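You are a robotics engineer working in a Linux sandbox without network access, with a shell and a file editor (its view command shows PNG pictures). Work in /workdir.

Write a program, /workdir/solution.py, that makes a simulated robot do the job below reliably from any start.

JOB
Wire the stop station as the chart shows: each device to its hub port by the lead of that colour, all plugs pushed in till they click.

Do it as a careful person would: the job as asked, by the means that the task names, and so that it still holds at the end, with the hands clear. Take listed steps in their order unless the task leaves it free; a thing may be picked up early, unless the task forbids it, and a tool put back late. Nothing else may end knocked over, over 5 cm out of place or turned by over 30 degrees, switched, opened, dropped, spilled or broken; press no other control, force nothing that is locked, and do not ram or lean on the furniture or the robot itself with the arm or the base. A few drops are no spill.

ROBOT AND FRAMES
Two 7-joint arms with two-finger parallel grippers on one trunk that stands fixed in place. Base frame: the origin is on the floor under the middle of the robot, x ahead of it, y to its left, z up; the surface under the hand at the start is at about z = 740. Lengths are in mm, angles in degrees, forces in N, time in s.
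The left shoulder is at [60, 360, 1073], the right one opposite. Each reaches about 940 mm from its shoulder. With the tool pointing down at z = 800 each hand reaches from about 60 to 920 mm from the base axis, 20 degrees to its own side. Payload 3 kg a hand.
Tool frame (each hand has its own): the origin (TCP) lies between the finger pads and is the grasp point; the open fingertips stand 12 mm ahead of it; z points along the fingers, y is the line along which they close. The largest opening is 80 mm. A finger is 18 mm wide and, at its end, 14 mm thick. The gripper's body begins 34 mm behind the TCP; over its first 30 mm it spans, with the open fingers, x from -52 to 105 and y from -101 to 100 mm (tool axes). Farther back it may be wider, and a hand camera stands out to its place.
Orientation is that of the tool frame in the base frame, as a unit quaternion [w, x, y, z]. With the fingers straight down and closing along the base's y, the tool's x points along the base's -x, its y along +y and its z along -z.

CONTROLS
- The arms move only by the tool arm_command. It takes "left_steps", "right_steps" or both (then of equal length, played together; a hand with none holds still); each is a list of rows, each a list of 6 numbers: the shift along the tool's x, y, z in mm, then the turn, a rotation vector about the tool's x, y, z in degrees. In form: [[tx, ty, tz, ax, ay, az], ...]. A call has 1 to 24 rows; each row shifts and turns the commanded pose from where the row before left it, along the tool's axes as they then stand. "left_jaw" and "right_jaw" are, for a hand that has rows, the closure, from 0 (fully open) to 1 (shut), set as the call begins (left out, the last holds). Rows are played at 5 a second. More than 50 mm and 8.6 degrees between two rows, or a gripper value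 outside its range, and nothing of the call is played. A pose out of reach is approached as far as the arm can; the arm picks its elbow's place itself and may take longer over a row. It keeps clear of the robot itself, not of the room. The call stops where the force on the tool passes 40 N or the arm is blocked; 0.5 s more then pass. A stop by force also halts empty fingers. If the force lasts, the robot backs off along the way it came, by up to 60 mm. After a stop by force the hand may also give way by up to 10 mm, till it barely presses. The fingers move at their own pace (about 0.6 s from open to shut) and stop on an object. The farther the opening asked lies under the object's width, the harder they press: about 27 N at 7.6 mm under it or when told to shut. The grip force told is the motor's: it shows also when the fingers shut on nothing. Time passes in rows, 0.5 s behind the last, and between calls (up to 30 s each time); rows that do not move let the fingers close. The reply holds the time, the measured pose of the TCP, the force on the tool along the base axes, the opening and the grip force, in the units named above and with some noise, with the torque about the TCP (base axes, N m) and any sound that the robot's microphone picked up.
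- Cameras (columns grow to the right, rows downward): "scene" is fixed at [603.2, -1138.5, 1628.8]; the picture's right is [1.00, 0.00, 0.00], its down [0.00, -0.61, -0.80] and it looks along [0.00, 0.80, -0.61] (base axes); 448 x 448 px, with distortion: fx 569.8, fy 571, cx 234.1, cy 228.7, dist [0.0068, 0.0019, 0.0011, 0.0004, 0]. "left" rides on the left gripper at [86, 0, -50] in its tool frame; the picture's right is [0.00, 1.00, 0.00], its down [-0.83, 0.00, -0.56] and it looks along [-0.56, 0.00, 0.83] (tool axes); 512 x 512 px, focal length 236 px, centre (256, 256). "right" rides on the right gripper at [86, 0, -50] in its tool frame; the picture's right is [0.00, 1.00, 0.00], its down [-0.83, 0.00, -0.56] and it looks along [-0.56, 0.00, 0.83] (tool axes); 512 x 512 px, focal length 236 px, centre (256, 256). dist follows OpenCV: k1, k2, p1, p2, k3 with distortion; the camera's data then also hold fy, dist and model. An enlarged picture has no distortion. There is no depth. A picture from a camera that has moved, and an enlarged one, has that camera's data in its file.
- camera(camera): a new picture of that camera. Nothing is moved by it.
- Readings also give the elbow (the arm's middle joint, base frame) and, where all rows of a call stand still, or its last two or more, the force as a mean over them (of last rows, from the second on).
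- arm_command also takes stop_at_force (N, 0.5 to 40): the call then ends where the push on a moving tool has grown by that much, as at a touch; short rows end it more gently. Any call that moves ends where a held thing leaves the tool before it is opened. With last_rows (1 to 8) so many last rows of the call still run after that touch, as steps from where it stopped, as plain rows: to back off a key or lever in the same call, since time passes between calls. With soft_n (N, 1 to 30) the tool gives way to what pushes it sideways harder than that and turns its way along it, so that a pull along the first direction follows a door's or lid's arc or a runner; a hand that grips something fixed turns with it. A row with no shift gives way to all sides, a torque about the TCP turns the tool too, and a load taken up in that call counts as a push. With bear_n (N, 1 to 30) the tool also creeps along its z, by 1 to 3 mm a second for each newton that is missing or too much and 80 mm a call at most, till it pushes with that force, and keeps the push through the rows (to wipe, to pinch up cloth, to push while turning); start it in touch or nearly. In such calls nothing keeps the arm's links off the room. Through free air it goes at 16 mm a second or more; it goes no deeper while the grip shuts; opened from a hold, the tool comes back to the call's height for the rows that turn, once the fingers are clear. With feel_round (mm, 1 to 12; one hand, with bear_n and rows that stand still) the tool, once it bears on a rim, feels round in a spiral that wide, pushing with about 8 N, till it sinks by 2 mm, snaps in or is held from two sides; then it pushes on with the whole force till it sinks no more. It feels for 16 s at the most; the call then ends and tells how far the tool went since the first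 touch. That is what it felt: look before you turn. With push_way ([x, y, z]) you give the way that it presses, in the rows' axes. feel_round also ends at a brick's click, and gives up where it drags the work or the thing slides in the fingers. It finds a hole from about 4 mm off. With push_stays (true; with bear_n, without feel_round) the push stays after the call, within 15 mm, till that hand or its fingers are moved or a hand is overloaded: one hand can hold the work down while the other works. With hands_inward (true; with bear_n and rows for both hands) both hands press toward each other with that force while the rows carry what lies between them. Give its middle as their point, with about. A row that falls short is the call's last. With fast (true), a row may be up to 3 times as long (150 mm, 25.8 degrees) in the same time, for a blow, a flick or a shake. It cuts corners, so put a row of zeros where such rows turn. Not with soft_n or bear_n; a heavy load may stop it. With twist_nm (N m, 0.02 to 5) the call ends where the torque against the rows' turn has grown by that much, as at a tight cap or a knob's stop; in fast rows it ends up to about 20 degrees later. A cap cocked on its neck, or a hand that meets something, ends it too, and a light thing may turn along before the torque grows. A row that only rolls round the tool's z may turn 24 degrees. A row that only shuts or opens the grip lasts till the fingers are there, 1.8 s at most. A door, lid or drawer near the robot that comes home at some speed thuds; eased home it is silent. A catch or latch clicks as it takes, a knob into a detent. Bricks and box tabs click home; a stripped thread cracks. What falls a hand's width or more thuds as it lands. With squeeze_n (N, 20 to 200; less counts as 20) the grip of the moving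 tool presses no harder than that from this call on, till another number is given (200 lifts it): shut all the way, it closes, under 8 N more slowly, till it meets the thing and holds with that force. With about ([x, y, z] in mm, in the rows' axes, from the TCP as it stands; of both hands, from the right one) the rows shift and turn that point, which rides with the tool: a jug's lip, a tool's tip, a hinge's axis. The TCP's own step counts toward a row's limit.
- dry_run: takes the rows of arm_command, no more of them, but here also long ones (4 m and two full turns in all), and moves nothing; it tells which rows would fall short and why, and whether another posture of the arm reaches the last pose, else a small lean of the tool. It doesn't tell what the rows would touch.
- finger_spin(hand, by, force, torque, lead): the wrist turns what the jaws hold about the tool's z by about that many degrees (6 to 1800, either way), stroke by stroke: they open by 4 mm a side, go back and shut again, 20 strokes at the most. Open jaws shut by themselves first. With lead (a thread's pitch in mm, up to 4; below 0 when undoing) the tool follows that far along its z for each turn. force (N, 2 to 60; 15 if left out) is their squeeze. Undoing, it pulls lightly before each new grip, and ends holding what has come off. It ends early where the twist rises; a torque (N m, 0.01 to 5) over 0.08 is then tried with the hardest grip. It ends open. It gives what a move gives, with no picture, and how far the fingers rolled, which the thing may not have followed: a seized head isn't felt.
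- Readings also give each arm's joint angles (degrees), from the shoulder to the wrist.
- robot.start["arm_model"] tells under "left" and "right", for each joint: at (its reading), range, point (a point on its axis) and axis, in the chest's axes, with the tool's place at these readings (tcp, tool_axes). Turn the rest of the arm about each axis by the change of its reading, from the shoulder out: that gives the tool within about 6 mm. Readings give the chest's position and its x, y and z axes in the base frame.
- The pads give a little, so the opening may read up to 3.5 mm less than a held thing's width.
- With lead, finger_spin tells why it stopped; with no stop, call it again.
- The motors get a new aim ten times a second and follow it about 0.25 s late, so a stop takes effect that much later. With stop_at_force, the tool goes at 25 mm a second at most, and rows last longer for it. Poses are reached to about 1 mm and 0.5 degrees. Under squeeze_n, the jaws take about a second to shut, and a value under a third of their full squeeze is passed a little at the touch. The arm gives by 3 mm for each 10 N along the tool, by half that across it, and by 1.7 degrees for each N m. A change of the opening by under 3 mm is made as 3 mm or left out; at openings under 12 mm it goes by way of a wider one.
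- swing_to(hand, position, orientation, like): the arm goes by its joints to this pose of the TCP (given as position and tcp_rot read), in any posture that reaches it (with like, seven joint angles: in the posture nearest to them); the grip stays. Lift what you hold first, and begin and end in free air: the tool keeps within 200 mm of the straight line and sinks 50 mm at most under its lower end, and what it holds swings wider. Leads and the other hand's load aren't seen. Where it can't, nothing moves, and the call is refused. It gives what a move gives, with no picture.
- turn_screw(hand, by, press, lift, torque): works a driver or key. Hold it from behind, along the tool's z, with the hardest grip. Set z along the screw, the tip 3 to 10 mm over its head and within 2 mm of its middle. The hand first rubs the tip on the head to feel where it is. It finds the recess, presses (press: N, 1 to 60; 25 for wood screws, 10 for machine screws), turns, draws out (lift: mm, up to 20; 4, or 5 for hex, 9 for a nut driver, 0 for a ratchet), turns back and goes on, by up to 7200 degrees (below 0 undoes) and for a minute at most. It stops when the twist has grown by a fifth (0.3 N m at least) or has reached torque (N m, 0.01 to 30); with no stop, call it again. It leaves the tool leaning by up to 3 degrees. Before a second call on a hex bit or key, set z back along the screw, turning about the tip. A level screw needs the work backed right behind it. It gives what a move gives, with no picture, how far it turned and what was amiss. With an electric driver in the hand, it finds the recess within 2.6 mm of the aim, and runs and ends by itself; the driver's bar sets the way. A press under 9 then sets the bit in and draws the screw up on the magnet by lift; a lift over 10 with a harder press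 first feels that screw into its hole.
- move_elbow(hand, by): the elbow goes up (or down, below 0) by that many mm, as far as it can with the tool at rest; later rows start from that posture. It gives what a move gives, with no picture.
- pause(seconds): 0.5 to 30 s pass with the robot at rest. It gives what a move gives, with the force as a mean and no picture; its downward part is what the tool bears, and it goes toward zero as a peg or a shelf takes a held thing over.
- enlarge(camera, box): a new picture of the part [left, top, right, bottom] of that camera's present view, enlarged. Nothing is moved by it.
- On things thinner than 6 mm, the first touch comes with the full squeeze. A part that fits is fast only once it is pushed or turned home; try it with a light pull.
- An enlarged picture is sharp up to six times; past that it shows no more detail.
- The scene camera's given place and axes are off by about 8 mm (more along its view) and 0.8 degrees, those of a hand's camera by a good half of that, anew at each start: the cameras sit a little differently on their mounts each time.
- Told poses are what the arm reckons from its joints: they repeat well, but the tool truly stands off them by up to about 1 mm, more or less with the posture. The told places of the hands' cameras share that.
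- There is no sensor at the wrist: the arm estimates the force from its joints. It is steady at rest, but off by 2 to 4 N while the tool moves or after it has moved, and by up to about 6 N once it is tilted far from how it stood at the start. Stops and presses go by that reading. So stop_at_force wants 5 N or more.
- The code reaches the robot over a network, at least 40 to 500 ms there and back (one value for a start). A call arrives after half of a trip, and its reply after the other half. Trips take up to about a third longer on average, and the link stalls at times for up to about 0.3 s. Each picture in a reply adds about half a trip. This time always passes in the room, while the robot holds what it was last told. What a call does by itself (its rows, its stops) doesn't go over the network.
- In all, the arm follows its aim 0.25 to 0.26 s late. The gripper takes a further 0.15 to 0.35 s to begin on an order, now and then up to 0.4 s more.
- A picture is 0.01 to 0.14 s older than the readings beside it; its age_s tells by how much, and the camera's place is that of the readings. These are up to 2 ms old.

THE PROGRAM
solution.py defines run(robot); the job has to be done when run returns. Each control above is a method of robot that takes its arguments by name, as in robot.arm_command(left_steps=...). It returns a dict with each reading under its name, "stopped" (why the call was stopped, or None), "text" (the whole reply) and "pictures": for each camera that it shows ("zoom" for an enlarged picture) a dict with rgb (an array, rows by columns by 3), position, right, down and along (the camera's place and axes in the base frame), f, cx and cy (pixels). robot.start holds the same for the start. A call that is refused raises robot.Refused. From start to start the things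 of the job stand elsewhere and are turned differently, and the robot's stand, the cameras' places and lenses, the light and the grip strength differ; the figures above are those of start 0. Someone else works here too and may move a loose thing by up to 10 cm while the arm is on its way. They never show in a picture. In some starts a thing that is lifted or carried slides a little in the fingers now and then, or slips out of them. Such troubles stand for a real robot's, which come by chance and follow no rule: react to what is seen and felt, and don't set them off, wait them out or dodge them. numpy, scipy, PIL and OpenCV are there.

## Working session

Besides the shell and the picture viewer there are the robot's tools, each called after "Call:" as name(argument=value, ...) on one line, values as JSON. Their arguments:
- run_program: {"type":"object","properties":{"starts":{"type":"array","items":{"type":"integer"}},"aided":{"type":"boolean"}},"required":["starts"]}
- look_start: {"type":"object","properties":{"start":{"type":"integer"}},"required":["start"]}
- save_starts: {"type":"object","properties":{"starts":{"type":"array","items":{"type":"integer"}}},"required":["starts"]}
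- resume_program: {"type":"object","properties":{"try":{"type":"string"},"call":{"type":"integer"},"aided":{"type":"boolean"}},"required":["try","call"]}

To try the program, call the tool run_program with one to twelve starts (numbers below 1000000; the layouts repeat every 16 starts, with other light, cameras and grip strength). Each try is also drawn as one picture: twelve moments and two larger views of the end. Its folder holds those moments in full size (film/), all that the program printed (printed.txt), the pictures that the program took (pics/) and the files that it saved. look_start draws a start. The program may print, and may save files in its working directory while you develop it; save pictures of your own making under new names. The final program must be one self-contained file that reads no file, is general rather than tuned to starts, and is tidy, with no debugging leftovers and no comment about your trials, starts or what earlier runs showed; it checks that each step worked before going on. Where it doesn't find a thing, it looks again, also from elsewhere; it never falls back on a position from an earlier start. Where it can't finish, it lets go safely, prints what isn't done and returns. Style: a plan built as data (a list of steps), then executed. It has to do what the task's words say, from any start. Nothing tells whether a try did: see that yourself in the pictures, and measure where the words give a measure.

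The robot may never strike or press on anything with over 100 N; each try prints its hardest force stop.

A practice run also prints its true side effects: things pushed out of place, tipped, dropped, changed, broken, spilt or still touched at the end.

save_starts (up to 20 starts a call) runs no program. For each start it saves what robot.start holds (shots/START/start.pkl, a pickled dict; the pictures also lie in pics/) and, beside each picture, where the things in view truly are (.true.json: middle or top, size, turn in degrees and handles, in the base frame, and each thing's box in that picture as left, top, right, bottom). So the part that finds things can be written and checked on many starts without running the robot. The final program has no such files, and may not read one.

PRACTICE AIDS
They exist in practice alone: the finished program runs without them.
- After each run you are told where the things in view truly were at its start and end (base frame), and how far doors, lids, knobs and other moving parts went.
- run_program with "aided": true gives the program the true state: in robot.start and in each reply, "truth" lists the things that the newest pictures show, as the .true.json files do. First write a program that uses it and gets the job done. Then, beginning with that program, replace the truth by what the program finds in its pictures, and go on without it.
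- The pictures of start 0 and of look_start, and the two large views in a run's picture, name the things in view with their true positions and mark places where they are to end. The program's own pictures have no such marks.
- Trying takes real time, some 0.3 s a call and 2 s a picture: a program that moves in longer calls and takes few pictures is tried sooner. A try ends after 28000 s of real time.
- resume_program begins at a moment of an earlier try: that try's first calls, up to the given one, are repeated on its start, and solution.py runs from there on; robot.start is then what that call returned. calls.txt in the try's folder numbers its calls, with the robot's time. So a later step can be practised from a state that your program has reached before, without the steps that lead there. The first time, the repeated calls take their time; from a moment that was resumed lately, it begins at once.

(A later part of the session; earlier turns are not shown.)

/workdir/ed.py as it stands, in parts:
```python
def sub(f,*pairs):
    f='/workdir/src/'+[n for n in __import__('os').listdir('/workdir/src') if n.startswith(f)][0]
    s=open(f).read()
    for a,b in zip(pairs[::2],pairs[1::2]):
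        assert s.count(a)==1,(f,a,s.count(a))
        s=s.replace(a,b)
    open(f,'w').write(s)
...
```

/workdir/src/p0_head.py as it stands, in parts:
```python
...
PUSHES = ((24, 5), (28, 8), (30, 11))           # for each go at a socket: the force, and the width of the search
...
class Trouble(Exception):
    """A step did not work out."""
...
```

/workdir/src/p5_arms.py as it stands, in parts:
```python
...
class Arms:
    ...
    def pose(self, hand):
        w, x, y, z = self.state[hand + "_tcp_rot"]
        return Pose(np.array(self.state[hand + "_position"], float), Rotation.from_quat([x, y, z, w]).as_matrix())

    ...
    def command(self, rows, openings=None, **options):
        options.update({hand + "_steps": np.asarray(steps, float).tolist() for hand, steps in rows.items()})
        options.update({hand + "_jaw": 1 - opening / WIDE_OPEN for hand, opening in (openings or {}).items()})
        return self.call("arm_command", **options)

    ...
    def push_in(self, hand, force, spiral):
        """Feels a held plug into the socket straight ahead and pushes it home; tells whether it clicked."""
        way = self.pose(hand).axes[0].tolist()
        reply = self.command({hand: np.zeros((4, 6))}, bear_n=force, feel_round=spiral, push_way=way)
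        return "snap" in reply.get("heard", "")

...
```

```bash
cd /workdir && ls && wc -l src/*.py && cat build.sh exp.sh e43.py && cat src/p6_job.py
```

```text
__pycache__
a1.py
build.sh
cal.pkl
core.py
core_t51.py
depth.pkl
e10.py
e11.py
e12.py
e13.py
e14.py
e2.py
e29.py
e3.py
e30.py
e31.py
e32.py
e33.py
e35.py
e36.py
e39.py
e4.py
e40.py
e41.py
e42.py
e43.py
e5.py
e6.py
e7.py
e8.py
e9.py
e_common.py
e_tmp.py
ed.py
exp.sh
first.pkl
h0.py
h1.py
hang.pkl
hangs
hold.pkl
hold_old.pkl
insp.pkl
kin.py
lg.py
lib0.py
lib1.py
mkhang.py
mkhold.py
o1.txt
o2.txt
old
pics
r49_0.pkl
r49_1.pkl
r_0.35_28.pkl
r_0.35_55.pkl
runs
sh.py
shots
show.py
sm.py
solution.py
src
st.py
start0
t1.py
t10.py
t11.py
t12.py
t13.py
t14.py
t15.py
t16.py
t17.py
t18.py
t19.py
t2.py
t20.py
t21.py
t22.py
t23.py
t24.py
t25.py
t26.py
t27.py
t28.py
t29.py
t3.py
t30.py
t31.py
t32.py
t33.py
t34.py
t35.py
t36.py
t37.py
t38.py
t39.py
t4.py
t40.py
t41.py
t42.py
t43.py
t44.py
t45.py
t46.py
t47.py
t48.py
t49.py
t49r.py
t5.py
t50.py
t51.py
t52.py
t53.py
t54.py
t55.py
t56.py
t57.py
t58.py
t59.py
t6.py
t60.py
t61.py
t62.py
t7.py
t8.py
t9.py
top.py
tr.sh
tv.py
util.py
v
   87 src/dev.py
  186 src/p0_head.py
  122 src/p1_rail.py
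  116 src/p2_chart.py
  184 src/p3_leads.py
  285 src/p4_station.py
  129 src/p5_arms.py
  461 src/p6_job.py
 1570 total
#!/bin/bash
cd /workdir
cat src/p[0-9]_*.py > core.py
if [ "$1" = final ]; then grep -v '^ *NOTE(' core.py > solution.py; else cat core.py src/dev.py > solution.py; fi
python3 -m py_compile solution.py
#!/bin/bash
cd /workdir; ./build.sh; cat core.py $1 src/dev.py > solution.py; python3 -m py_compile solution.py
def run(robot):
    arms = Arms.__new__(Arms); arms.robot, arms.state, arms.tugs = robot, robot.start, 0
    arms.mounts = {hand: np.zeros(6) for hand in HANDS}
    arms.shoulders = {h: np.array([60, 360 * SIDE[h], 1073.0]) for h in HANDS}
    job = Job.__new__(Job); job.arms = arms; job.holding = {}
    wire = Wire("blue", 8, 4, {"left": plug_pose((726.5, 35), 785), "right": plug_pose((726.5, -205), 785)})
    job.station = Station(np.stack([np.full(10, 745.0), 35 + SOCKET_OFFSETS, np.full(10, 785.0)], -1), 420, [wire])
    def show(tag):
        rep = arms.state
        print(tag, rep.get("heard"), rep["left_position"], rep["left_wrist_force"], [t["centre"] for t in rep.get("truth") or [] if t["name"] == "blue plug"])
    arms.move({"right": job.waiting_pose("right", 35)})
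    seat = wire.seats["left"]
    for goal in (2.0, 4.5):
        job.reach_into_rail("left", seat); arms.set_opening("left", 0); show("shut")
        x0 = arms.pose("left").place[0]
        for i in range(20):
            arms.command({"left": [[*(-1.0 * seat.axes[0]), 0, 0, 0]]}); show("pull")
            if arms.pose("left").place[0] < x0 - goal: break
        arms.set_opening("left", 26); arms.set_opening("left", 26.1)
        arms.move({"left": seat.moved(*(-70 * seat.axes[:, 2]))}); show("out")
        arms.tugs += 1
        job.press_home(); show("pressed")
        arms.move({"right": job.waiting_pose("right", 35)})
    print(arms.tugs, wire.tugs)


# ---------------------------------------------------------------- the job

class Job:
    """The steps of the plan, and what they have found out so far."""

    def __init__(self, robot):
        self.arms = Arms(robot)
        self.station = self.label_texts = None
        self.wires = []
        self.wire = self.way = None         # the lead in work, and how it is taken from the table
        self.holding = {}                   # by hand: ON_PLUG, ON_CORD or ON_ANYTHING
        self.tried = []                     # where leads have been taken before
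        self.failures = 0                   # how many rounds in a row have failed

    def open_wires(self):
        return [wire for wire in self.wires if wire not in self.station.wired]

    def tugged_wires(self):
        return [wire for wire in self.station.wired if wire.tugs < self.arms.tugs]

    def look_with_both(self, x, y, apart, z, yaw=0, pitch=0, roll=0):
        self.arms.rise(TABLE + 150)
        self.arms.move({hand: hand_pose([x, y + side * apart, z], side * yaw, pitch, side * roll)
                        for hand, side in SIDE.items()}, dict.fromkeys(HANDS, WIDE_OPEN))
        return [self.arms.look(hand) for hand in HANDS]

    def overview(self, face, middle):
        back, aside, height = OVERVIEWS[self.failures % len(OVERVIEWS)]
        views = self.look_with_both(face - back, middle + aside, 220, TABLE + height)
        self.arms.put_elbows_out()
        return views

    def survey(self):
        """Finds the sockets, the table's edge and the cameras' true mounts."""
        views = self.overview(*STRAIGHT_AHEAD)
        labels = find_rail(views)
        face, middle = labels[:, 0].mean(), labels[[0, -1], 1].mean()
        for back, apart, height, *angles in SURVEY_POSES:
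            views += self.look_with_both(face - back, middle, apart, TABLE + height, *angles)
        self.arms.mounts, labels = calibrate(views, labels, {hand: self.arms.pose(hand).of(PADS) for hand in HANDS})
        edge = find_edge(self.overview(face, middle), face)
        self.station = Station(labels - np.outer(LABEL_RISE, [0, 0, 1]), edge)
        NOTE(self.station.face, self.station.sockets[4], edge)

    def read_labels(self):
        """Takes down what each label on the rail says, from an enlarged picture by the nearer camera."""
        station, self.label_texts = self.station, []
        back, apart, height, *angles = LABEL_POSES[self.failures % len(LABEL_POSES)]
        views = self.look_with_both(station.face - back, station.middle, apart, TABLE + height, *angles)
        for socket, rise, size, lines in zip(station.sockets, LABEL_RISE, LABEL_SIZES, 2 - IS_PORT):
            middle = socket - rise * DOWN
            view = min(views, key=lambda view: np.linalg.norm(view.place - middle))
            close = self.arms.look(view.hand, view.box_around(view.project(middle), 50))
            self.label_texts.append(label_writing(close, middle, size, lines))

    def read_chart(self):
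        """Reads the chart from enlarged pictures, till two readings agree."""
        face, readings = self.station.face, []
        for back, apart in ((140, 150), (190, 165), (110, 230)):
            for view in self.look_with_both(face - back, self.station.middle / 2, apart, TABLE + 340, 0, 48):
                try:
                    close = self.arms.look(view.hand, chart_box(view, find_bars(view, face)))
                    wires = read_rows(close, find_bars(close, face), self.label_texts)
                except Trouble as trouble:
                    NOTE(trouble)
                    continue
                if wires in readings:
                    self.wires = wires
                    NOTE(wires)
                    return
                readings.append(wires)
        raise Trouble("the chart cannot be read")

    def planners(self, maps, colours):
        """A planner for each of these leads, from the map that shows it best."""
        leads = {colour: max((m.lead(colour, colours) for m in maps), key=Lead.clearness) for colour in colours}
        covered = {colour: covered_points(maps, colour) for colour in COLOURS}
        filled = {colour: np.concatenate([covered[colour], lead.points()]) for colour, lead in leads.items()}
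        return {colour: Planner(self.arms, self.station, lead, covered[colour],
                                np.concatenate([filled.get(c, covered[c]) for c in COLOURS if c != colour]))
                for colour, lead in leads.items()}

    def scan(self):
        station = self.station
        maps = [TableMap(view, station, [station.edge - 90, view.place[1] - 480],
                         [station.face + 60, view.place[1] + 480], 1.5)
                for view in self.overview(station.face, station.middle)]
        return self.planners(maps, [wire.colour for wire in self.open_wires()])

    def close_look(self, hand, place):
        return TableMap(self.arms.look(hand), self.station, place - 140, place + 140, 1.0)

    def covering(self, planners, first):
        """How deep the leads will lie under bows when their turns come, in the best order that begins so."""
        wires = self.open_wires()
        shares = {(under.colour, over.colour): planners[under.colour].share_under(over)
                  for under, over in product(wires, self.wires)}
        return min(sum(sum(shares[wire.colour, over.colour] for over in (*self.station.wired, *order[:index])) ** 2
                       for index, wire in enumerate(order)) for order in permutations(wires) if order[0] is first)

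    def choose_lead(self):
        """Chooses a lead that lies free, and after which no other one has to be drawn from under many bows."""
        if self.holding:
            return
        self.wire, options = None, []
        planners, tried = self.scan(), point_tree(self.tried)
        for wire in self.open_wires():
            planner = planners[wire.colour]
            delay = 3 * min(planner.lead.buried, 4) + 10 * self.covering(planners, wire)
            options += [(way.cost + delay + 2 * len(tried.query_ball_point(way.grip.place[:2], 20)), wire, way)
                        for way in planner.ways()]
            NOTE("", wire.colour, "%.1f" % delay, cheapest(o[2] for o in options if o[1] is wire))
        if not options:
            raise Trouble("no lead lies where it can be taken")
        _, self.wire, self.way = min(options, key=lambda option: option[0])
        NOTE("", "WAY", self.wire.colour, self.way, planners)
        self.tried.append(self.way.grip.place[:2])

    def waiting_pose(self, hand, *other_ys):
        """Where a hand is out of the way of the other one, which works at these places across the table."""
        y = max([SIDE[hand] * y + 420 for y in other_ys] + [240])
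        return hand_pose([self.station.face - 260, SIDE[hand] * y, TABLE + 260])

    def plug_grip(self, close):
        """The grip on the chosen plug as a close look shows it."""
        colour, chosen = self.wire.colour, self.way.plug
        planner = self.planners([close], [colour])[colour]
        NOTE("", chosen, *planner.lead.plugs)
        way = cheapest(way for plug in planner.lead.plugs for way in planner.by_plug(plug, self.way.hand)
                       if np.linalg.norm(plug.place - chosen.place) < 20 and abs(wrap(plug.yaw - chosen.yaw)) < 25)
        return way and way.grip

    def cord_grip(self, close):
        """The grip on the chosen piece of cord as a close look shows it."""
        offsets = close.covered(self.wire.colour) - self.way.grip.place[:2]
        offsets = offsets[np.linalg.norm(offsets, axis=1) < self.way.opening / 2]
        return self.way.grip.moved(*offsets.mean(0), 0) if len(offsets) > 25 else None

    def take_lead(self):
        """Looks at the chosen part of the lead from close by, and takes it as it lies then."""
        if self.holding:
            return
        arms, hand, grip = self.arms, self.way.hand, self.way.grip
        refine = self.cord_grip if self.way.tail else self.plug_grip
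        hover = arms.within_reach(hand, grip.moved(*(-85 * grip.axes[:, 2] * [0.5, 0.5, 1])))
        arms.move({hand: [hover.moved(0, 0, 45), hover],
                   OTHER[hand]: 2 * [self.waiting_pose(OTHER[hand], hover.place[1], 0)]}, {hand: self.way.opening})
        grip = refine(self.close_look(hand, grip.place[:2]))
        if not grip:
            raise Trouble(f"the {self.wire.colour} lead does not lie as it did")
        arms.lower(hand, grip)
        self.close_on(hand, self.way.widths)

    def draw_out(self):
        """A lead that is held at an unknown place along it is laid down in the open, to be taken anew."""
        if ON_ANYTHING in self.holding.values():
            self.lay_down()
            raise Trouble(f"the {self.wire.colour} lead lay hemmed in and had to be drawn out")

    def close_on(self, hand, widths):
        self.arms.set_opening(hand, SHUT)
        if not self.arms.holds(hand, widths):
            raise Trouble(f"the {self.wire.colour} lead was missed")
        self.holding[hand] = widths

    def check_held(self):
        if not all(self.arms.holds(*held) for held in self.holding.items()):
            raise Trouble(f"the {self.wire.colour} lead has slipped out")

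    def hanging_pose(self, hand, height):
        """The pose of a hand from which the lower plug hangs at this height."""
        place = self.station.hanging_place(height)
        if self.holding[hand] != ON_PLUG:
            return hand_pose(place + CORD_HANG * [np.sign(self.way.tail), 1, 1] + DOWN * abs(self.way.tail))
        yaw = -SIDE[hand] * 50 * (self.failures % 3)
        return plug_pose(place[:2] + turned(PLUG_HANG[:2], yaw), height + PLUG_HANG[2], yaw)

    def hoist(self):
        """Lifts the lead straight up till it is off the table, and brings it between the hands."""
        if len(self.holding) > 1:
            return
        arms, (hand,) = self.arms, self.holding
        here, top = arms.pose(hand), self.hanging_pose(hand, CATCH_HEIGHT)
        if here.place[2] < top.place[2] - 130:
            start = here.moved(*(-30 * here.axes[:, 2]))
            clear = start.moved(-shortfall(self.station.face - start.place[0], 150), 0, 0)
            heights = np.linspace(start.place[2], top.place[2] - 50, 4)[1:]
            try:
                arms.move({hand: [start] + [arms.within_reach(hand, clear.at_height(z)) for z in heights]},
                          pace=22.0, stop_at_force=15)
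            except Trouble:
                if arms.holds(hand, self.holding.pop(hand)):    # it has snagged: back down, to let go with slack
                    arms.move({hand: start}, pace=22.0)
                raise
            self.check_held()
        arms.move({hand: top}, pace=16.0)
        self.check_held()

    def plug_at_rest(self, hand, place, nose, back, looks):
        """From so far before a place, the hanging plug's middle and its nose's way, once so many looks agree."""
        self.arms.move({hand: catch_pose(hand, place, nose, back)}, pace=15.0)
        sightings, misses = [], 0
        for seconds in 6 * (0.5, 0.9, 1.3):
            found = find_hanging(self.arms.look(hand, HANGING_BOX), self.wire.colour, self.station.edge, place, nose)
            sightings, misses = ((sightings + [found])[-looks:], 0) if found else ([], misses + 1)
            if len(sightings) == looks and np.ptp(sightings, axis=0)[0].max() < 3:
                return tuple(np.mean(sightings, axis=0))
            if misses > 4:
                break
            self.arms.call("pause", seconds=seconds)
            self.check_held()
        return None

    def catch_plug(self):
        """Takes the hanging plug with the free hand, which stops on its way to look at it."""
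        if len(self.holding) > 1:
            return
        arms, (holder,) = self.arms, self.holding
        hand, guesses = OTHER[holder], [(self.station.hanging_place(CATCH_HEIGHT + rise), DOWN) for rise in CATCH_RISES]
        arms.move({hand: catch_pose(hand, *guesses[0], back=130)}, {hand: WIDE_OPEN})
        arms.call("pause", seconds=7)
        for back, looks in CATCH_LOOKS:
            seen = next(filter(None, (self.plug_at_rest(hand, *guess, back, looks) for guess in guesses)), None)
            if not seen:
                raise Trouble(f"the hanging {self.wire.colour} plug is not seen at rest")
            guesses = [seen]
        arms.move({hand: catch_pose(hand, *seen)}, pace=12.0)
        self.close_on(hand, ON_PLUG)

    def put_cord_down(self):
        """A hand that has the lead by its cord lowers its end beside the other hand and lets go."""
        for hand in [hand for hand, widths in self.holding.items() if widths == ON_CORD]:
            arms, tail = self.arms, abs(self.way.tail)
            aside = SIDE[hand] * min(165, 0.72 * (CORD_LENGTH - tail))
            low = hand_pose(at_height(arms.pose(OTHER[hand]).place[:2] + [0, aside], TABLE + max(105, tail - 20)))
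            arms.move({hand: [low.at_height((low.place[2] + arms.pose(hand).place[2]) / 2), low]}, pace=25.0)
            self.check_held()
            del self.holding[hand]
            arms.command({hand: np.zeros((6, 6))}, {hand: WIDE_OPEN})
            arms.move({hand: [low.moved(0, 0, 150), self.waiting_pose(hand, 0)]}, pace=25.0)

    def door_pose(self, hand, back=0.0, up=0.0, hold=USUAL_HOLD):
        """The hand with its plug's nose just before its socket, rolled toward its shoulder if that is far."""
        x, y, z = self.station.sockets[self.wire.socket(hand)]
        for roll in range(0, 29, 2):
            seated = plug_pose([x - NUT_FRONT, y], z, 0, -SIDE[hand] * roll, hold)
            if self.arms.spare_reach(hand, seated) > 18:
                break
        return seated.moved(NUT_FRONT - PLUG_HALF - 6 - back, 0, up)

    def standby_pose(self, hand):
        """Where a hand keeps its plug while the other one works at its socket."""
        span = np.ptp(self.station.sockets[[self.wire.device, self.wire.port], 1])
        return self.door_pose(hand, 25, 45).moved(0, SIDE[hand] * max(0, HANDS_APART + 15 - span), 0)

    def carry_to_rail(self):
        """Brings the hands before the sockets. The upper one starts, to draw the cord clear of the other's camera."""
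        arms, first = self.arms, self.wire.hand_at(self.wire.device)
        goals = {first: self.door_pose(first, 15, 45), OTHER[first]: self.standby_pose(OTHER[first])}
        heights = {hand: 0.45 * arms.pose(hand).place[2] + 0.55 * (TABLE + 170) for hand in HANDS}
        sides = {hand: plug_pose((self.station.face - 130, side * 140), heights[hand]) for hand, side in SIDE.items()}
        upper = max(HANDS, key=heights.get)
        arms.move({upper: sides[upper]}, pace=25.0)
        arms.move({hand: [sides[hand], goals[hand]] for hand in HANDS}, pace=25.0, stop_at_force=20)
        self.measured_hold(OTHER[first])

    def measured_hold(self, hand, droop=0.0):
        """How the plug sits in the hand. One that could not be pushed in so is given up, to be taken anew."""
        self.check_held()
        socket, hold = self.wire.socket(hand), find_hold(self.arms.look(hand, PLUG_BOX), self.arms.pose(hand), droop)
        housing_top = self.station.sockets[socket, 2] + HOUSING_RISE[socket]
        if not hold or self.door_pose(hand, hold=hold).of(BROW)[2] < housing_top - 1:
            del self.holding[hand]
            raise Trouble(f"a {self.wire.colour} plug sits badly in the fingers")
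        return hold

    def plug_in(self, socket):
        """Sets the plug straight before its socket, feels it in and pushes till it clicks."""
        arms, hand, hold, droop = self.arms, self.wire.hand_at(socket), USUAL_HOLD, 0.0
        for push in PUSHES:
            arms.move({hand: self.door_pose(hand, 15, 8, hold)}, pace=20.0)
            hold = self.measured_hold(hand, droop)
            door = self.door_pose(hand, hold=hold)
            arms.move({hand: [door.moved(-8, 0, 0), door]}, pace=8.0)
            self.check_held()
            if arms.push_in(hand, *push):
                NOTE(arms.pose(hand).place - door.place)
                self.wire.seats[hand] = arms.pose(hand)
                del self.holding[hand]
                arms.let_go(hand)
                return
            ahead, _, up = arms.pose(hand).place - door.place
            if ahead > 9:       # it has jammed askew, by about a degree for each mm that the hand has risen
                droop += up
            arms.move({hand: arms.pose(hand).moved(-25, 0, 0)}, pace=8.0)
        raise Trouble(f"the {self.wire.colour} plug does not click in")

    def plug_into_device(self):
        self.wire.tugs = self.arms.tugs
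        self.plug_in(self.wire.device)
        hand = self.wire.hand_at(self.wire.device)
        self.arms.move({hand: self.waiting_pose(hand, self.station.sockets[self.wire.port, 1])})

    def plug_into_hub(self):
        self.arms.move({self.wire.hand_at(self.wire.port): self.door_pose(self.wire.hand_at(self.wire.port), 15, 40)})
        self.plug_in(self.wire.port)
        self.station.wired.append(self.wire)
        self.wire = self.way = None

    def reach_into_rail(self, hand, seat):
        """Brings the fingers down on either side of a plug that stands in its socket."""
        self.arms.move({hand: seat.moved(*(-70 * seat.axes[:, 2]))}, {hand: PLUG_OPENING - 3})
        self.arms.lower(hand, seat.moved(-3, 0, 0))

    def press_home(self):
        """Pushes once more on the plugs that a snag may have drawn a little way out."""
        arms, wires, tugs = self.arms, self.tugged_wires(), self.arms.tugs
        for hand in HANDS:
            seats = [wire.seats[hand] for wire in wires]
            arms.move({OTHER[hand]: self.waiting_pose(OTHER[hand], *(seat.place[1] for seat in seats))})
            for seat in seats:
                self.reach_into_rail(hand, seat)
                arms.set_opening(hand, SHUT)
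                if not arms.holds(hand, ON_ANYTHING):
                    raise Trouble("a plug that is to be pressed home was missed")
                arms.push_in(hand, *PUSHES[0])
                NOTE(arms.pose(hand).place - seat.place)
                arms.let_go(hand)
        for wire in wires:
            wire.tugs = tugs

    def inspect(self):
        """Looks that all plugs which were pushed in still stand in their sockets."""
        station = self.station
        unseen = list(product(station.wired, HANDS))
        for back, apart, height, *angles in INSPECTIONS:
            views = self.look_with_both(station.face - back, station.middle, apart, TABLE + height, *angles)
            unseen = [(wire, hand) for wire, hand in unseen
                      if not any(shows_plug(view, station.sockets[wire.socket(hand)], wire.colour) for view in views)]
            if not unseen:
                return
        self.wire = unseen[0][0]
        self.wire.seats = {hand: seat for hand, seat in self.wire.seats.items() if (self.wire, hand) not in unseen}
        station.wired.remove(self.wire)
        raise Trouble(f"a {self.wire.colour} plug has come out")

    def keep_one_hold(self):
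        """Frees and clears away the hands but for one, which has the lead or is to pull its plug out."""
        arms = self.arms
        held = [hold for hold in self.holding.items() if arms.holds(*hold)]
        held.sort(key=lambda hold: arms.pose(hold[0]).place[2])
        seated = list(self.wire.seats if self.wire else [])
        self.holding = {} if seated else dict(held[-1:])
        for hand in set(HANDS) - set(self.holding):
            pose = arms.pose(hand)
            with suppress(Trouble):
                if pose.place[0] > self.station.face - 80 and pose.place[2] < TABLE + 120:
                    arms.move({hand: pose.moved(-25, 0, 0)}, pace=8.0)
                if arms.holds(hand, ON_ANYTHING) or pose.place[2] < TABLE + 190:
                    arms.let_go(hand)
        for hand in {*seated, *self.holding}:
            ys = [0, arms.pose(hand).place[1], self.station.sockets[self.wire.socket(hand), 1]]
            arms.move({OTHER[hand]: [arms.pose(OTHER[hand]).moved(0, 20 * SIDE[OTHER[hand]], 50),
                                     self.waiting_pose(OTHER[hand], *ys)]})

    def pull_out(self):
        """Pulls out a plug whose lead has come loose at its other end, so that it can be hung up again."""
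        arms = self.arms
        if self.wire and self.wire.seats:
            (hand, seat), = self.wire.seats.items()
            self.reach_into_rail(hand, seat)
            self.close_on(hand, ON_PLUG)
            self.wire.seats = {}
            arms.move({hand: seat.moved(-35, 0, 0)}, pace=4.0)

    def lay_down(self):
        """Lays a held lead down along the table, on the hand's side of the plugged ones."""
        for hand in list(self.holding):
            self.hoist()
            top, touching = (self.hanging_pose(hand, height).moved(0, SIDE[hand] * LAYING_SIDE, 0)
                             for height in (CATCH_HEIGHT, TABLE + 20))
            aside = SIDE[hand] * (LAYING_SIDE + 0.65 * (touching.place[2] - TABLE))
            end = Pose(self.station.hanging_place(TABLE + 40) + [30, aside, 0], touching.axes)
            self.holding.clear()
            self.arms.move({hand: [top, touching, end.at_height(0.5 * (touching.place[2] + TABLE)), end]}, pace=16.0)
            self.arms.let_go(hand)

    def start_afresh(self):
        """After every fourth failure the lead is laid down, to be taken anew."""
        if self.failures % 4 == 0:
            self.lay_down()

    def clear_hands(self):
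        if not self.holding:
            self.arms.rise(TABLE + 200)


# ---------------------------------------------------------------- the plan

@dataclass
class Stage:
    """Steps that are gone through till a goal is reached, or till they have failed so often in a row."""
    goal: str
    steps: list
    reached: Callable
    patience: int


PLAN = [
    Stage("finding the sockets", [Job.survey], lambda job: job.station, 3),
    Stage("reading the chart", [Job.read_labels, Job.read_chart], lambda job: job.wires, 3),
    Stage("plugging in the leads", [Job.choose_lead, Job.take_lead, Job.draw_out, Job.hoist, Job.catch_plug,
                                    Job.put_cord_down, Job.hoist, Job.catch_plug, Job.carry_to_rail,
                                    Job.plug_into_device, Job.plug_into_hub, Job.inspect],
          lambda job: not job.open_wires(), 25),
    Stage("pressing the plugs home", [Job.press_home, Job.inspect], lambda job: not job.tugged_wires(), 3),
]
RECOVERY = [Job.keep_one_hold, Job.pull_out, Job.start_afresh, Job.clear_hands]
GIVING_UP = [Job.lay_down, Job.clear_hands]
MOST_ROUNDS = 80
BAD_PICTURE = (ValueError, IndexError, cv2.error)       # what the fitting raises where a picture shows nothing of use


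def attempt(job, steps):
    """Goes through the steps till one fails, and tells whether all of them worked."""
    try:
        for step in steps:
            NOTE(step.__name__)
            step(job)
    except (Trouble, *BAD_PICTURE) as trouble:
        NOTE("TROUBLE", step.__name__, trouble, job.arms.look("left") and job.arms.look("right") and "")
        print(f"Trouble: {trouble}.")
        return False
    return True


def open_stage(job):
    """The first stage whose goal is not reached, be it not yet or no longer."""
    return next((stage for stage in PLAN if not stage.reached(job)), None)


def run(robot):
    job = Job(robot)
    for _ in range(MOST_ROUNDS):
        stage = open_stage(job)
        if not stage or job.failures >= stage.patience:
            break
        if attempt(job, stage.steps):
            job.failures = 0
        else:
            job.failures += 1
            for step in RECOVERY:
                attempt(job, [step])
    if stage := open_stage(job):
        for step in GIVING_UP:
            attempt(job, [step])
        print(f"Not done: {stage.goal}.", *(f"The {wire.colour} lead is not in." for wire in job.open_wires()))
    else:
        print("All leads are plugged in as the chart shows.")
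```

```bash
cd /workdir && ls src && cat src/p5*.py && cat runs/054_start324/trace.txt | cut -c1-260
```

```text
dev.py
p0_head.py
p1_rail.py
p2_chart.py
p3_leads.py
p4_station.py
p5_arms.py
p6_job.py


# ---------------------------------------------------------------- the arms

class Arms:
    """Moves the hands to poses in the base frame and takes their pictures."""

    def __init__(self, robot):
        self.robot, self.state = robot, robot.start
        self.tugs = 0                       # how often a moving hand has met something that held it back
        self.mounts = {hand: np.zeros(6) for hand in HANDS}
        self.shoulders = {hand: np.add(robot.start["chest position"], robot.start["arm_model"][hand]["point"][1])
                          for hand in HANDS}

    def pose(self, hand):
        w, x, y, z = self.state[hand + "_tcp_rot"]
        return Pose(np.array(self.state[hand + "_position"], float), Rotation.from_quat([x, y, z, w]).as_matrix())

    def width(self, hand):
        return self.state[hand + "_width"]

    def holds(self, hand, widths):
        return widths[0] < self.width(hand) < widths[1]

    def wrist_turn(self, hand, pose):
        """The way from the shoulder to a pose, and how far outward from it the hand is turned there."""
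        way = bearing(pose.place - self.shoulders[hand])
        return way, wrap(SIDE[hand] * (pose.yaw() - way) + 55) - 55

    def spare_reach(self, hand, pose):
        """How far the arm stays from the ends of its reach, and its wrist from the ends of its turn."""
        stretch = np.linalg.norm(pose.place - self.shoulders[hand] - WRIST * pose.axes[:, 2])
        _, outward = self.wrist_turn(hand, pose)
        return min(STRETCH[1] - stretch, stretch - STRETCH[0], 3 * (0.115 * stretch - 4 - outward), 3 * (225 + outward))

    def within_reach(self, hand, pose):
        """The pose, shifted level toward or away from the shoulder as far as the arm's reach asks for."""
        wrist = pose.place - self.shoulders[hand] - WRIST * pose.axes[:, 2]
        least, most = np.sqrt(np.maximum(np.add(STRETCH, [25, -25]) ** 2 - wrist[2] ** 2, 0))
        level = np.linalg.norm(wrist[:2])
        return pose.moved(*wrist[:2] * (np.clip(level, least, most) / level - 1), 0)

    def look(self, hand, box=None):
        reply = self.robot.camera(camera=hand) if box is None else self.robot.enlarge(camera=hand, box=box)
        return View(next(iter(reply["pictures"].values())), hand, self.mounts[hand])

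    def call(self, control, **options):
        try:
            self.state = getattr(self.robot, control)(**options)
        except self.robot.Refused as refusal:
            raise Trouble(f"a move was refused: {refusal}") from refusal
        return self.state

    def command(self, rows, openings=None, **options):
        options.update({hand + "_steps": np.asarray(steps, float).tolist() for hand, steps in rows.items()})
        options.update({hand + "_jaw": 1 - opening / WIDE_OPEN for hand, opening in (openings or {}).items()})
        return self.call("arm_command", **options)

    def put_elbows_out(self):
        """Brings arms whose posture has drifted back to the usual one; the hands end where they are."""
        for hand in HANDS:
            if np.abs(np.subtract(self.state[hand + "_joint angles"], ELBOW_OUT)[[2, 4]]).max() > 14:
                self.call("swing_to", hand=hand, position=self.state[hand + "_position"],
                          orientation=self.state[hand + "_tcp_rot"], like=ELBOW_OUT)

    def set_opening(self, hand, opening):
        self.command({hand: np.zeros((1, 6))}, {hand: opening})

    def rows_along(self, paths, pace):
        """Rows that ease the hands together through their lists of poses, the way round that the wrists can turn."""
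        def coordinates(hand, pose):
            way, outward = self.wrist_turn(hand, pose)
            return [*pose.place, *pose.lean()[:2], way + SIDE[hand] * outward]

        knots = np.array([[coordinates(hand, pose) for pose in [self.pose(hand)] + path]
                          for hand, path in paths.items()])
        shifts, turns = np.linalg.norm(np.split(np.diff(knots, axis=1), 2, axis=-1), axis=-1)
        lengths = np.maximum(shifts / pace, turns / 7.6)
        marks = np.concatenate([[0], np.cumsum(lengths.max(0) + 1e-6)])
        even = np.linspace(0, 1, int(np.ceil(1.3 * marks[-1])) + 1)
        done = marks[-1] * (even + np.sin(np.pi / 2 * even) ** 2) / 2
        rows = {}
        for hand, columns in zip(paths, knots.swapaxes(1, 2)):
            track = np.transpose([np.interp(done, marks, column) for column in columns])
            turn = (Rotation.from_rotvec(at_height(track[:, 3:5], 0), degrees=True)
                    * Rotation.from_euler("ZY", np.column_stack([track[:, 5], np.full(len(done), 180)]), degrees=True))
            rows[hand] = np.hstack([turn[:-1].inv().apply(np.diff(track[:, :3], axis=0)),
                                    (turn[:-1].inv() * turn[1:]).as_rotvec(degrees=True)])
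        return rows

    def move(self, goals, openings=None, pace=49.0, **options):
        """Takes each hand to a pose or through a list of poses, by at most `pace` mm a row."""
        paths = {hand: goal if isinstance(goal, list) else [goal] for hand, goal in goals.items()}
        rows = self.rows_along(paths, pace)
        for first in range(0, len(next(iter(rows.values()))), 24):
            reply = self.command({h: rows[h][first:first + 24] for h in rows}, openings, **options)
            if ("force" in (reply["stopped"] or "") or "pop" in reply.get("heard", "")
                    or any(np.linalg.norm(reply[hand + "_wrist_force"]) > 15 for hand in rows)):
                self.tugs += 1
            if reply["stopped"]:
                raise Trouble(reply["stopped"])
        for hand, path in paths.items():
            if np.linalg.norm(self.pose(hand).place - path[-1].place) > 8:
                raise Trouble(f"the {hand} hand did not arrive")

    def rise(self, height):
        """Brings hands that are lower up to a height."""
        poses = {hand: self.pose(hand) for hand in HANDS}
        goals = {hand: self.within_reach(hand, pose.at_height(height)) for hand, pose in poses.items()
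                 if pose.place[2] < height - 10}
        if goals:
            self.move(goals)

    def lower(self, hand, pose):
        """Brings the hand down to a pose, the last stretch gently."""
        self.move({hand: pose.moved(0, 0, 17)}, pace=20.0)
        self.move({hand: pose}, pace=3.0, stop_at_force=15)

    def push_in(self, hand, force, spiral):
        """Feels a held plug into the socket straight ahead and pushes it home; tells whether it clicked."""
        way = self.pose(hand).axes[0].tolist()
        reply = self.command({hand: np.zeros((4, 6))}, bear_n=force, feel_round=spiral, push_way=way)
        return "snap" in reply.get("heard", "")

    def let_go(self, hand):
        """Opens the fingers a little and draws them back along their length."""
        self.set_opening(hand, max(PLUG_OPENING - 3, self.width(hand)))
        pose = self.pose(hand)
        self.move({hand: pose.moved(*(-70 * pose.axes[:, 2]))}, pace=30.0)
1 t 164.6 r [486.8, -384.5, 999.4] F [-1.1, 1.1, -0.1] w 80.1   
2 t 166.2 l [692.6, 35.1, 859.1] F [-0.4, 0.0, -0.4] w 26.4   
3 t 167.6 l [714.8, 34.5, 809.6] F [-0.3, -0.8, -0.4] w 26.4   
4 t 169.8 l [715.1, 35.5, 793.5] F [0.3, -0.4, 0.0] w 26.4   
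5 t 171.0 l [715.0, 35.3, 793.5] F [-0.2, -0.7, 0.1] w 14.1   
6 t 171.8 l [715.0, 35.3, 793.5] F [2.8, -1.2, 0.1] w 14.1   
7 t 172.6 l [715.0, 35.4, 793.4] F [6.8, -3.1, 0.2] w 14.1   
8 t 173.4 l [714.8, 35.3, 793.4] F [8.8, -2.2, 0.1] w 14.1   
9 t 174.2 l [713.8, 35.5, 793.5] F [9.4, -2.3, 0.2] w 14.1   
10 t 175.0 l [712.9, 35.6, 793.2] F [9.5, -2.5, 0.2] w 14.1   
11 t 176.6 l [712.8, 35.6, 793.2] F [0.6, -0.7, 0.2] w 26.0   
12 t 177.4 l [712.8, 35.6, 793.2] F [0.6, -0.7, 0.2] w 26.0   
13 t 178.4 l [690.8, 34.0, 858.0] F [0.6, -0.4, -1.2] w 26.0   
14 t 179.2 r [484.8, -385.0, 1000.8] F [-1.2, 3.1, -1.7] w 80.1   
15 t 179.9 l [694.0, 35.0, 859.7] F [-0.1, -0.4, -0.7] w 26.0   
16 t 181.3 l [714.4, 34.9, 809.7] F [-0.8, 1.0, -0.5] w 26.0   
17 t 183.5 l [714.2, 34.8, 792.9] F [-0.9, -1.0, -1.4] w 26.0   
18 t 184.7 l [714.2, 34.7, 792.8] F [-0.8, -1.4, -1.4] w 13.9   
19 t 192.5 l [717.0, 35.9, 793.6] F [-2.6, -0.7, -0.8] w 13.9  stopped in row 4 (left hand): it sank and bears again, or is held from two sides; the commanded pose is now the measured one 
  # [-0.5  0.9  0.6]
20 t 193.5 l [717.0, 36.0, 793.7] F [-0.9, -1.2, -1.4] w 26.0   
21 t 194.9 l [694.2, 37.3, 859.7] F [-0.2, -1.0, -1.0] w 26.0   
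22 t 197.3 l [485.6, 239.8, 999.7] F [-0.4, -0.7, -1.8] w 26.0   
23 t 199.8 r [692.7, -204.4, 859.3] F [-1.3, -0.4, -0.3] w 26.4   
24 t 202.0 r [715.1, -206.9, 810.6] F [0.6, 2.5, -0.2] w 26.4   
25 t 204.2 r [715.1, -204.1, 793.1] F [-0.4, 1.8, -0.3] w 26.4   
26 t 205.4 r [715.1, -205.1, 793.2] F [0.1, 0.2, 0.4] w 13.9   
27 t 222.6 r [716.2, -206.1, 795.9] F [-5.0, 12.4, 1.2] w 13.6   
  # [-1.3 -1.1  2.9]
28 t 224.0 r [716.3, -206.0, 795.9] F [1.3, -0.2, -0.5] w 25.7   
29 t 225.4 r [695.4, -214.6, 859.9] F [-1.6, 1.4, -1.1] w 25.7   
Traceback (most recent call last):
  File "solution.py", line 1589, in run
    _run(spy)
    ~~~~^^^^^
  File "solution.py", line 1505, in run
    job.press_home(); show("pressed")
    ~~~~~~~~~~~~~~^^
  File "solution.py", line 1352, in press_home
    arms.let_go(hand)
    ~~~~~~~~~~~^^^^^^
  File "solution.py", line 1022, in let_go
    self.move({hand: pose.moved(*(-70 * pose.axes[:, 2]))}, pace=30.0)
    ~~~~~~~~~^^^^^^^^^^^^^^^^^^^^^^^^^^^^^^^^^^^^^^^^^^^^^^^^^^^^^^^^^
  File "solution.py", line 997, in move
    raise Trouble(f"the {hand} hand did not arrive")
<run_path>.Trouble: the right hand did not arrive
```

```bash
cd /workdir && cat src/p0_head.py && cat ed.py
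```

```text
"""Wires the stop station as its chart shows.

The hand cameras find the sockets by their labels and read the chart. One hand
lifts a lead by one of its plugs, the other takes the plug that then hangs
below it, and both are pushed in till they click.
"""
from contextlib import suppress
from dataclasses import dataclass, field
from functools import cache
from itertools import permutations, product
from typing import Callable

import cv2
import numpy as np
from scipy import ndimage, optimize
from scipy.linalg import block_diag
from scipy.spatial import cKDTree
from scipy.spatial.transform import Rotation
from scipy.stats import qmc

HANDS = ("left", "right")
SIDE = {"left": 1, "right": -1}
OTHER = {"left": "right", "right": "left"}
COLOURS = ("red", "green", "blue", "yellow", "white")

# The bench and the parts, in mm.
TABLE = 740.0
TABLE_HALF = 640.0              # leads are looked for this far to either side
SOCKET_HEIGHT = 45.0
SOCKET_OFFSETS = np.array([240.0, 165, 80, 40, 0, -40, -80, -165, -240, -315])
IS_PORT = np.abs(SOCKET_OFFSETS) < 100
LABEL_RISE = np.where(IS_PORT, 27.0, 28.2)      # from a socket up to the middle of its label
LABEL_SIZES = np.where(IS_PORT[:, None], [18.0, 20.0], [46.0, 25.0])
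HOUSING_RISE = np.where(IS_PORT, 43.0, 59.0)    # from a socket up to where a hand's brow clears its housing
PLUG_RADIUS = 7.5
PLUG_HALF = 30.0
BODY_FRONT, NUT_FRONT = 10.0, 19.0              # along a plug, from its middle
PLUG_PROFILE = ([-30.1, -30, -19.1, -19, 19, 19.1, 29.5, 29.6], [2.5, 3.5, 4.5, 7.5, 7.5, 5, 5, 0])
# A plug's edges: from and to along it, radius, from and to in degrees round it from the side that faces
# the camera, and how far the way across the edge leans toward the nose.
HELD_EDGES = ((-29.7, -29.7, 2.5, 0, 100, 0), (-19, -19, 4.5, 0, 90, 0), (-18.5, -18.5, 7.5, 0, 160, 0),
              (10, 10, 7.2, 0, 65, 0), (19, 19, 7.4, 0, 65, 0))
RIM_EDGES = ((-18.5, -18.5, 7.5, 95, 155, 0),)
BODY_EDGES = ((-17, 8, 7.45, 88, 88, 0), (-18.5, -18.5, 7.5, 95, 135, -0.5), (10, 10, 7.2, 0, 70, 1))
HANGING_EDGES = BODY_EDGES + ((12, 18, 7.4, 88, 88, 0), (19, 19, 7.4, 0, 70, 1), (29.5, 29.5, 5, 0, 80, 1))
CORD_RADIUS = 2.5
CORD_LENGTH = 375.0
CORD_STEP = 5.0
STANDING_OUT = ((15, 0, 7.5), (40, 0, 7.5), (65, 5, 2.5), (85, 15, 0))      # of a plugged lead: back, sag, radius

# A lead's colour as a multiple of the table's, and how well a plug must match its pattern.
TINTS = {"red": (1.57, 0.25, 0.20), "green": (0.33, 1.23, 0.52),
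         "blue": (0.25, 0.67, 1.44), "yellow": (1.95, 1.47, 0.19)}
WHITE_WARMTH = 1.14             # the white lead's red over its blue
PLUG_MATCH, HELD_MATCH, HANGING_MATCH = 0.62, 0.62, 0.7

# Cells of a chart's row: left and right in lengths of its bar, top and bottom in rows.
NAME_BOX, DIGIT_BOX = (-0.83, 0.01, -0.6, 0.14), (1.04, 1.28, -0.7, 0.26)

# The hands.
FINGER_LINE = 0.29              # tangent of the angle from a hand camera's axis to the fingertips
CORD_GRIP = TABLE + 13.4        # height of the TCP with the fingertips just off the table
PITCH = 20.0                    # a hand leans back by this much to hold a level plug
PLUG_IN_HAND = np.array([9.0, 0.0, -8.0])       # the plug's middle from the TCP: ahead, left, up
PADS = np.array([[0, 45.1, 2.4], [0, -45.1, 2.4]])      # the middles of the open pads, as the camera sees them
PLUG_BOX = [186, 275, 326, 415]                 # the part of a hand's picture that shows its plug
BROW = np.array([-35.0, 0.0, -45.0])            # the point of a hand that comes nearest to a housing
HANDS_APART = 245.0             # the least distance of two upright hands side by side
STRETCH = (330.0, 797.0)        # least and most from the shoulder to the wrist
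ELBOW_OUT = [-76, 47, 104, 129, -48, 73, 52]    # a posture that keeps the wrists bent and apart
WRIST = 207.0                   # from the TCP back to the wrist
WIDE_OPEN, PLUG_OPENING, CORD_OPENING, SHUT = 80.0, 29.0, 20.0, 0.0
ON_PLUG, ON_CORD, ON_ANYTHING = (11.5, 17.0), (1.5, 7.0), (1.5, 24.0)   # least and most that shut fingers read
HAND_BALLS = np.array([[0, y, z, 24] for y in (-80, -40, 0, 40, 80) for z in (-55, -85)]
                      + [[0, 0, z, 55] for z in (-135, -180, -225)] + [[95, 0, -62, 22], [-30, 0, -62, 22]]
                      + [[0, y, -18, 15] for y in (-25, 0, 25)], float)

# A lead that hangs from a hand.
PLUG_HANG = np.array([76.0, 0.0, 366.0])        # from the hanging plug's middle to that of a level, held one
CORD_HANG = np.array([46.0, 0.0, 376.0])        # the same to a hand that pinches the cord at its very end
LONGEST_TAIL = 190.0            # a cord is pinched no farther than this from a plug
UNKNOWN_TAIL = 110.0            # what is reckoned with where no plug is seen
LAYING_SIDE = 290.0             # a lead is laid down from this far aside on, clear of the bows
CATCH_BACK, CATCH_HEIGHT = 215.0, TABLE + 135.0         # where the plug hangs: back from the rail, and how high
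CATCH_YAW = 60.0                # the hand that takes it comes from this far to its own side
CATCH_RISES = (0, 70)           # how much higher it is looked for, as a bent cord holds it up
CATCH_LOOKS = ((100, 1), (60, 2), (45, 3))      # how far before the plug it stops, and how many looks must agree
CATCH_SLANTS = ((-22, -20), (30, 20))           # least and most that it slants: away from itself, and aside
HANGING_BOX = [126, 95, 386, 355]               # the part of a hand's picture that shows the plug before it
DOWN = np.array([0.0, 0.0, -1.0])

PUSHES = ((24, 5), (28, 8), (30, 11))           # for each go at a socket: the force, and the width of the search

# Where the hands go to look. The first look of all is at the far side of the bench.
STRAIGHT_AHEAD = (780.0, -20.0)
# Back from the rail, aside of its middle, height.
OVERVIEWS = ((240, 20, 300), (200, -80, 280), (220, 110, 270))
# Back from the rail, each hand's distance from its middle, height, yaw, pitch, roll.
SURVEY_POSES = ((185, 150, 170, -5, 30, 0), (100, 190, 160, -30, 0, 0),
                (60, 150, 105, 0, 15, 0), (110, 190, 125, 10, 25, 15))
LABEL_POSES = ((150, 170, 170, 0, 30, 0), (185, 150, 210, 0, 35, 0), (130, 190, 150, -5, 25, 0))
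INSPECTIONS = ((120, 150, 200, 0, 10, 0), (90, 200, 230, -20, 0, 0))


class Trouble(Exception):
    """A step did not work out."""


def heading(yaw):
    return np.array([np.cos(np.radians(yaw)), np.sin(np.radians(yaw))])


def bearing(vector):
    return np.degrees(np.arctan2(vector[..., 1], vector[..., 0]))


def wrap(angle, period=360.0):
    return (angle + period / 2) % period - period / 2


def turned(vectors, angle):
    return vectors @ np.array([heading(angle), heading(angle + 90)])


def at_height(xy, z):
    xy = np.asarray(xy, float)
    return np.concatenate([xy, np.full(xy.shape[:-1] + (1,), float(z))], -1)


def correlation(samples, pattern):
    samples = samples - samples.mean(-1, keepdims=True)
    pattern = pattern - pattern.mean()
    return samples @ pattern / (np.linalg.norm(samples, axis=-1) * np.linalg.norm(pattern) + 1e-6)


def point_tree(points):
    """For distances to these points on the table, of which there may be none."""
    return cKDTree(np.vstack([np.reshape(points, (-1, 2)), [[-1000, 0]]]))


# ---------------------------------------------------------------- pictures

class View:
    """A picture with its camera; `mount` corrects the camera's told pose."""

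    def __init__(self, picture, hand, mount):
        self.rgb = np.asarray(picture["rgb"], np.float32)
        self.hand = hand
        self.focal = float(picture["f"])
        self.centre = np.array([picture["cx"], picture["cy"]], float) - 0.5
        self.told_place = np.array(picture["position"], float)
        self.told_axes = np.array([picture[k] for k in ("right", "down", "along")], float)
        self.correct(mount)

    def correct(self, mount):
        self.place = self.told_place + mount[:3] @ self.told_axes
        self.axes = Rotation.from_rotvec(mount[3:], degrees=True).as_matrix() @ self.told_axes

    def project(self, points):
        local = (np.asarray(points, float) - self.place) @ self.axes.T
        return self.centre + self.focal * local[..., :2] / np.maximum(local[..., 2:], 1e-3)

    def rays(self, pixels):
        return at_height((np.asarray(pixels, float) - self.centre) / self.focal, 1.0) @ self.axes

    def box_around(self, pixel, half):
        """A square part of the picture, as near to this pixel as it fits."""
        half = min(half, len(self.rgb) / 2)
        middle = np.clip(pixel, half, len(self.rgb) - half)
        return [int(edge) for edge in (*(middle - half), *(middle + half))]

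    def clear_of_fingers(self, points):
        local = (points - self.place) @ self.axes.T
        return local[..., 1] < FINGER_LINE * local[..., 2]

    def sample(self, points, image=None):
        """The picture at a grid of points in space, and where it shows them."""
        pixels = self.project(points).astype(np.float32)
        shown = ((pixels > 1) & (pixels < len(self.rgb) - 2)).all(-1)
        image = self.rgb if image is None else image
        return cv2.remap(image, pixels, None, cv2.INTER_LINEAR, borderMode=cv2.BORDER_REPLICATE), shown


def upright_grid(x, ys, zs):
    z, y = np.meshgrid(zs, ys, indexing="ij")
    return np.stack([np.full_like(y, x), y, z], -1)
def sub(f,*pairs):
    f='/workdir/src/'+[n for n in __import__('os').listdir('/workdir/src') if n.startswith(f)][0]
    s=open(f).read()
    for a,b in zip(pairs[::2],pairs[1::2]):
        assert s.count(a)==1,(f,a,s.count(a))
        s=s.replace(a,b)
    open(f,'w').write(s)
def cut(f,start,end,new):
    f='/workdir/src/'+[n for n in __import__('os').listdir('/workdir/src') if n.startswith(f)][0]
    s=open(f).read(); assert s.count(start)==1,(f,start,s.count(start))
    i=s.index(start); j=s.index(end,i+1) if end else len(s)
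    open(f,'w').write(s[:i]+new+s[j:])
```

```bash
cd /workdir && python3 - <<'E'
from ed import *
sub('p5','''    def let_go(self, hand):''','''    def press(self, hand, force):
        """Pushes a plug that stands in its socket slowly ahead, till it bears so hard."""
        reply = self.command({hand: np.tile([*self.pose(hand).axes[0], 0, 0, 0], (20, 1))}, stop_at_force=force)
        if not reply["stopped"]:
            raise Trouble("a plug does not bear on its socket")

    def let_go(self, hand):''')
sub('p6','''                arms.push_in(hand, *PUSHES[0])
''','''                arms.press(hand, HOME_PUSH)
''')
sub('p0','''PUSHES = ((24, 5), (28, 8), (30, 11))           # for each go at a socket: the force, and the width of the search
''','''PUSHES = ((24, 5), (28, 8), (30, 11))           # for each go at a socket: the force, and the width of the search
HOME_PUSH = 22                  # the force on a plug that is in its socket already
''')
E
./exp.sh e43.py
```

```text
(no output)
```

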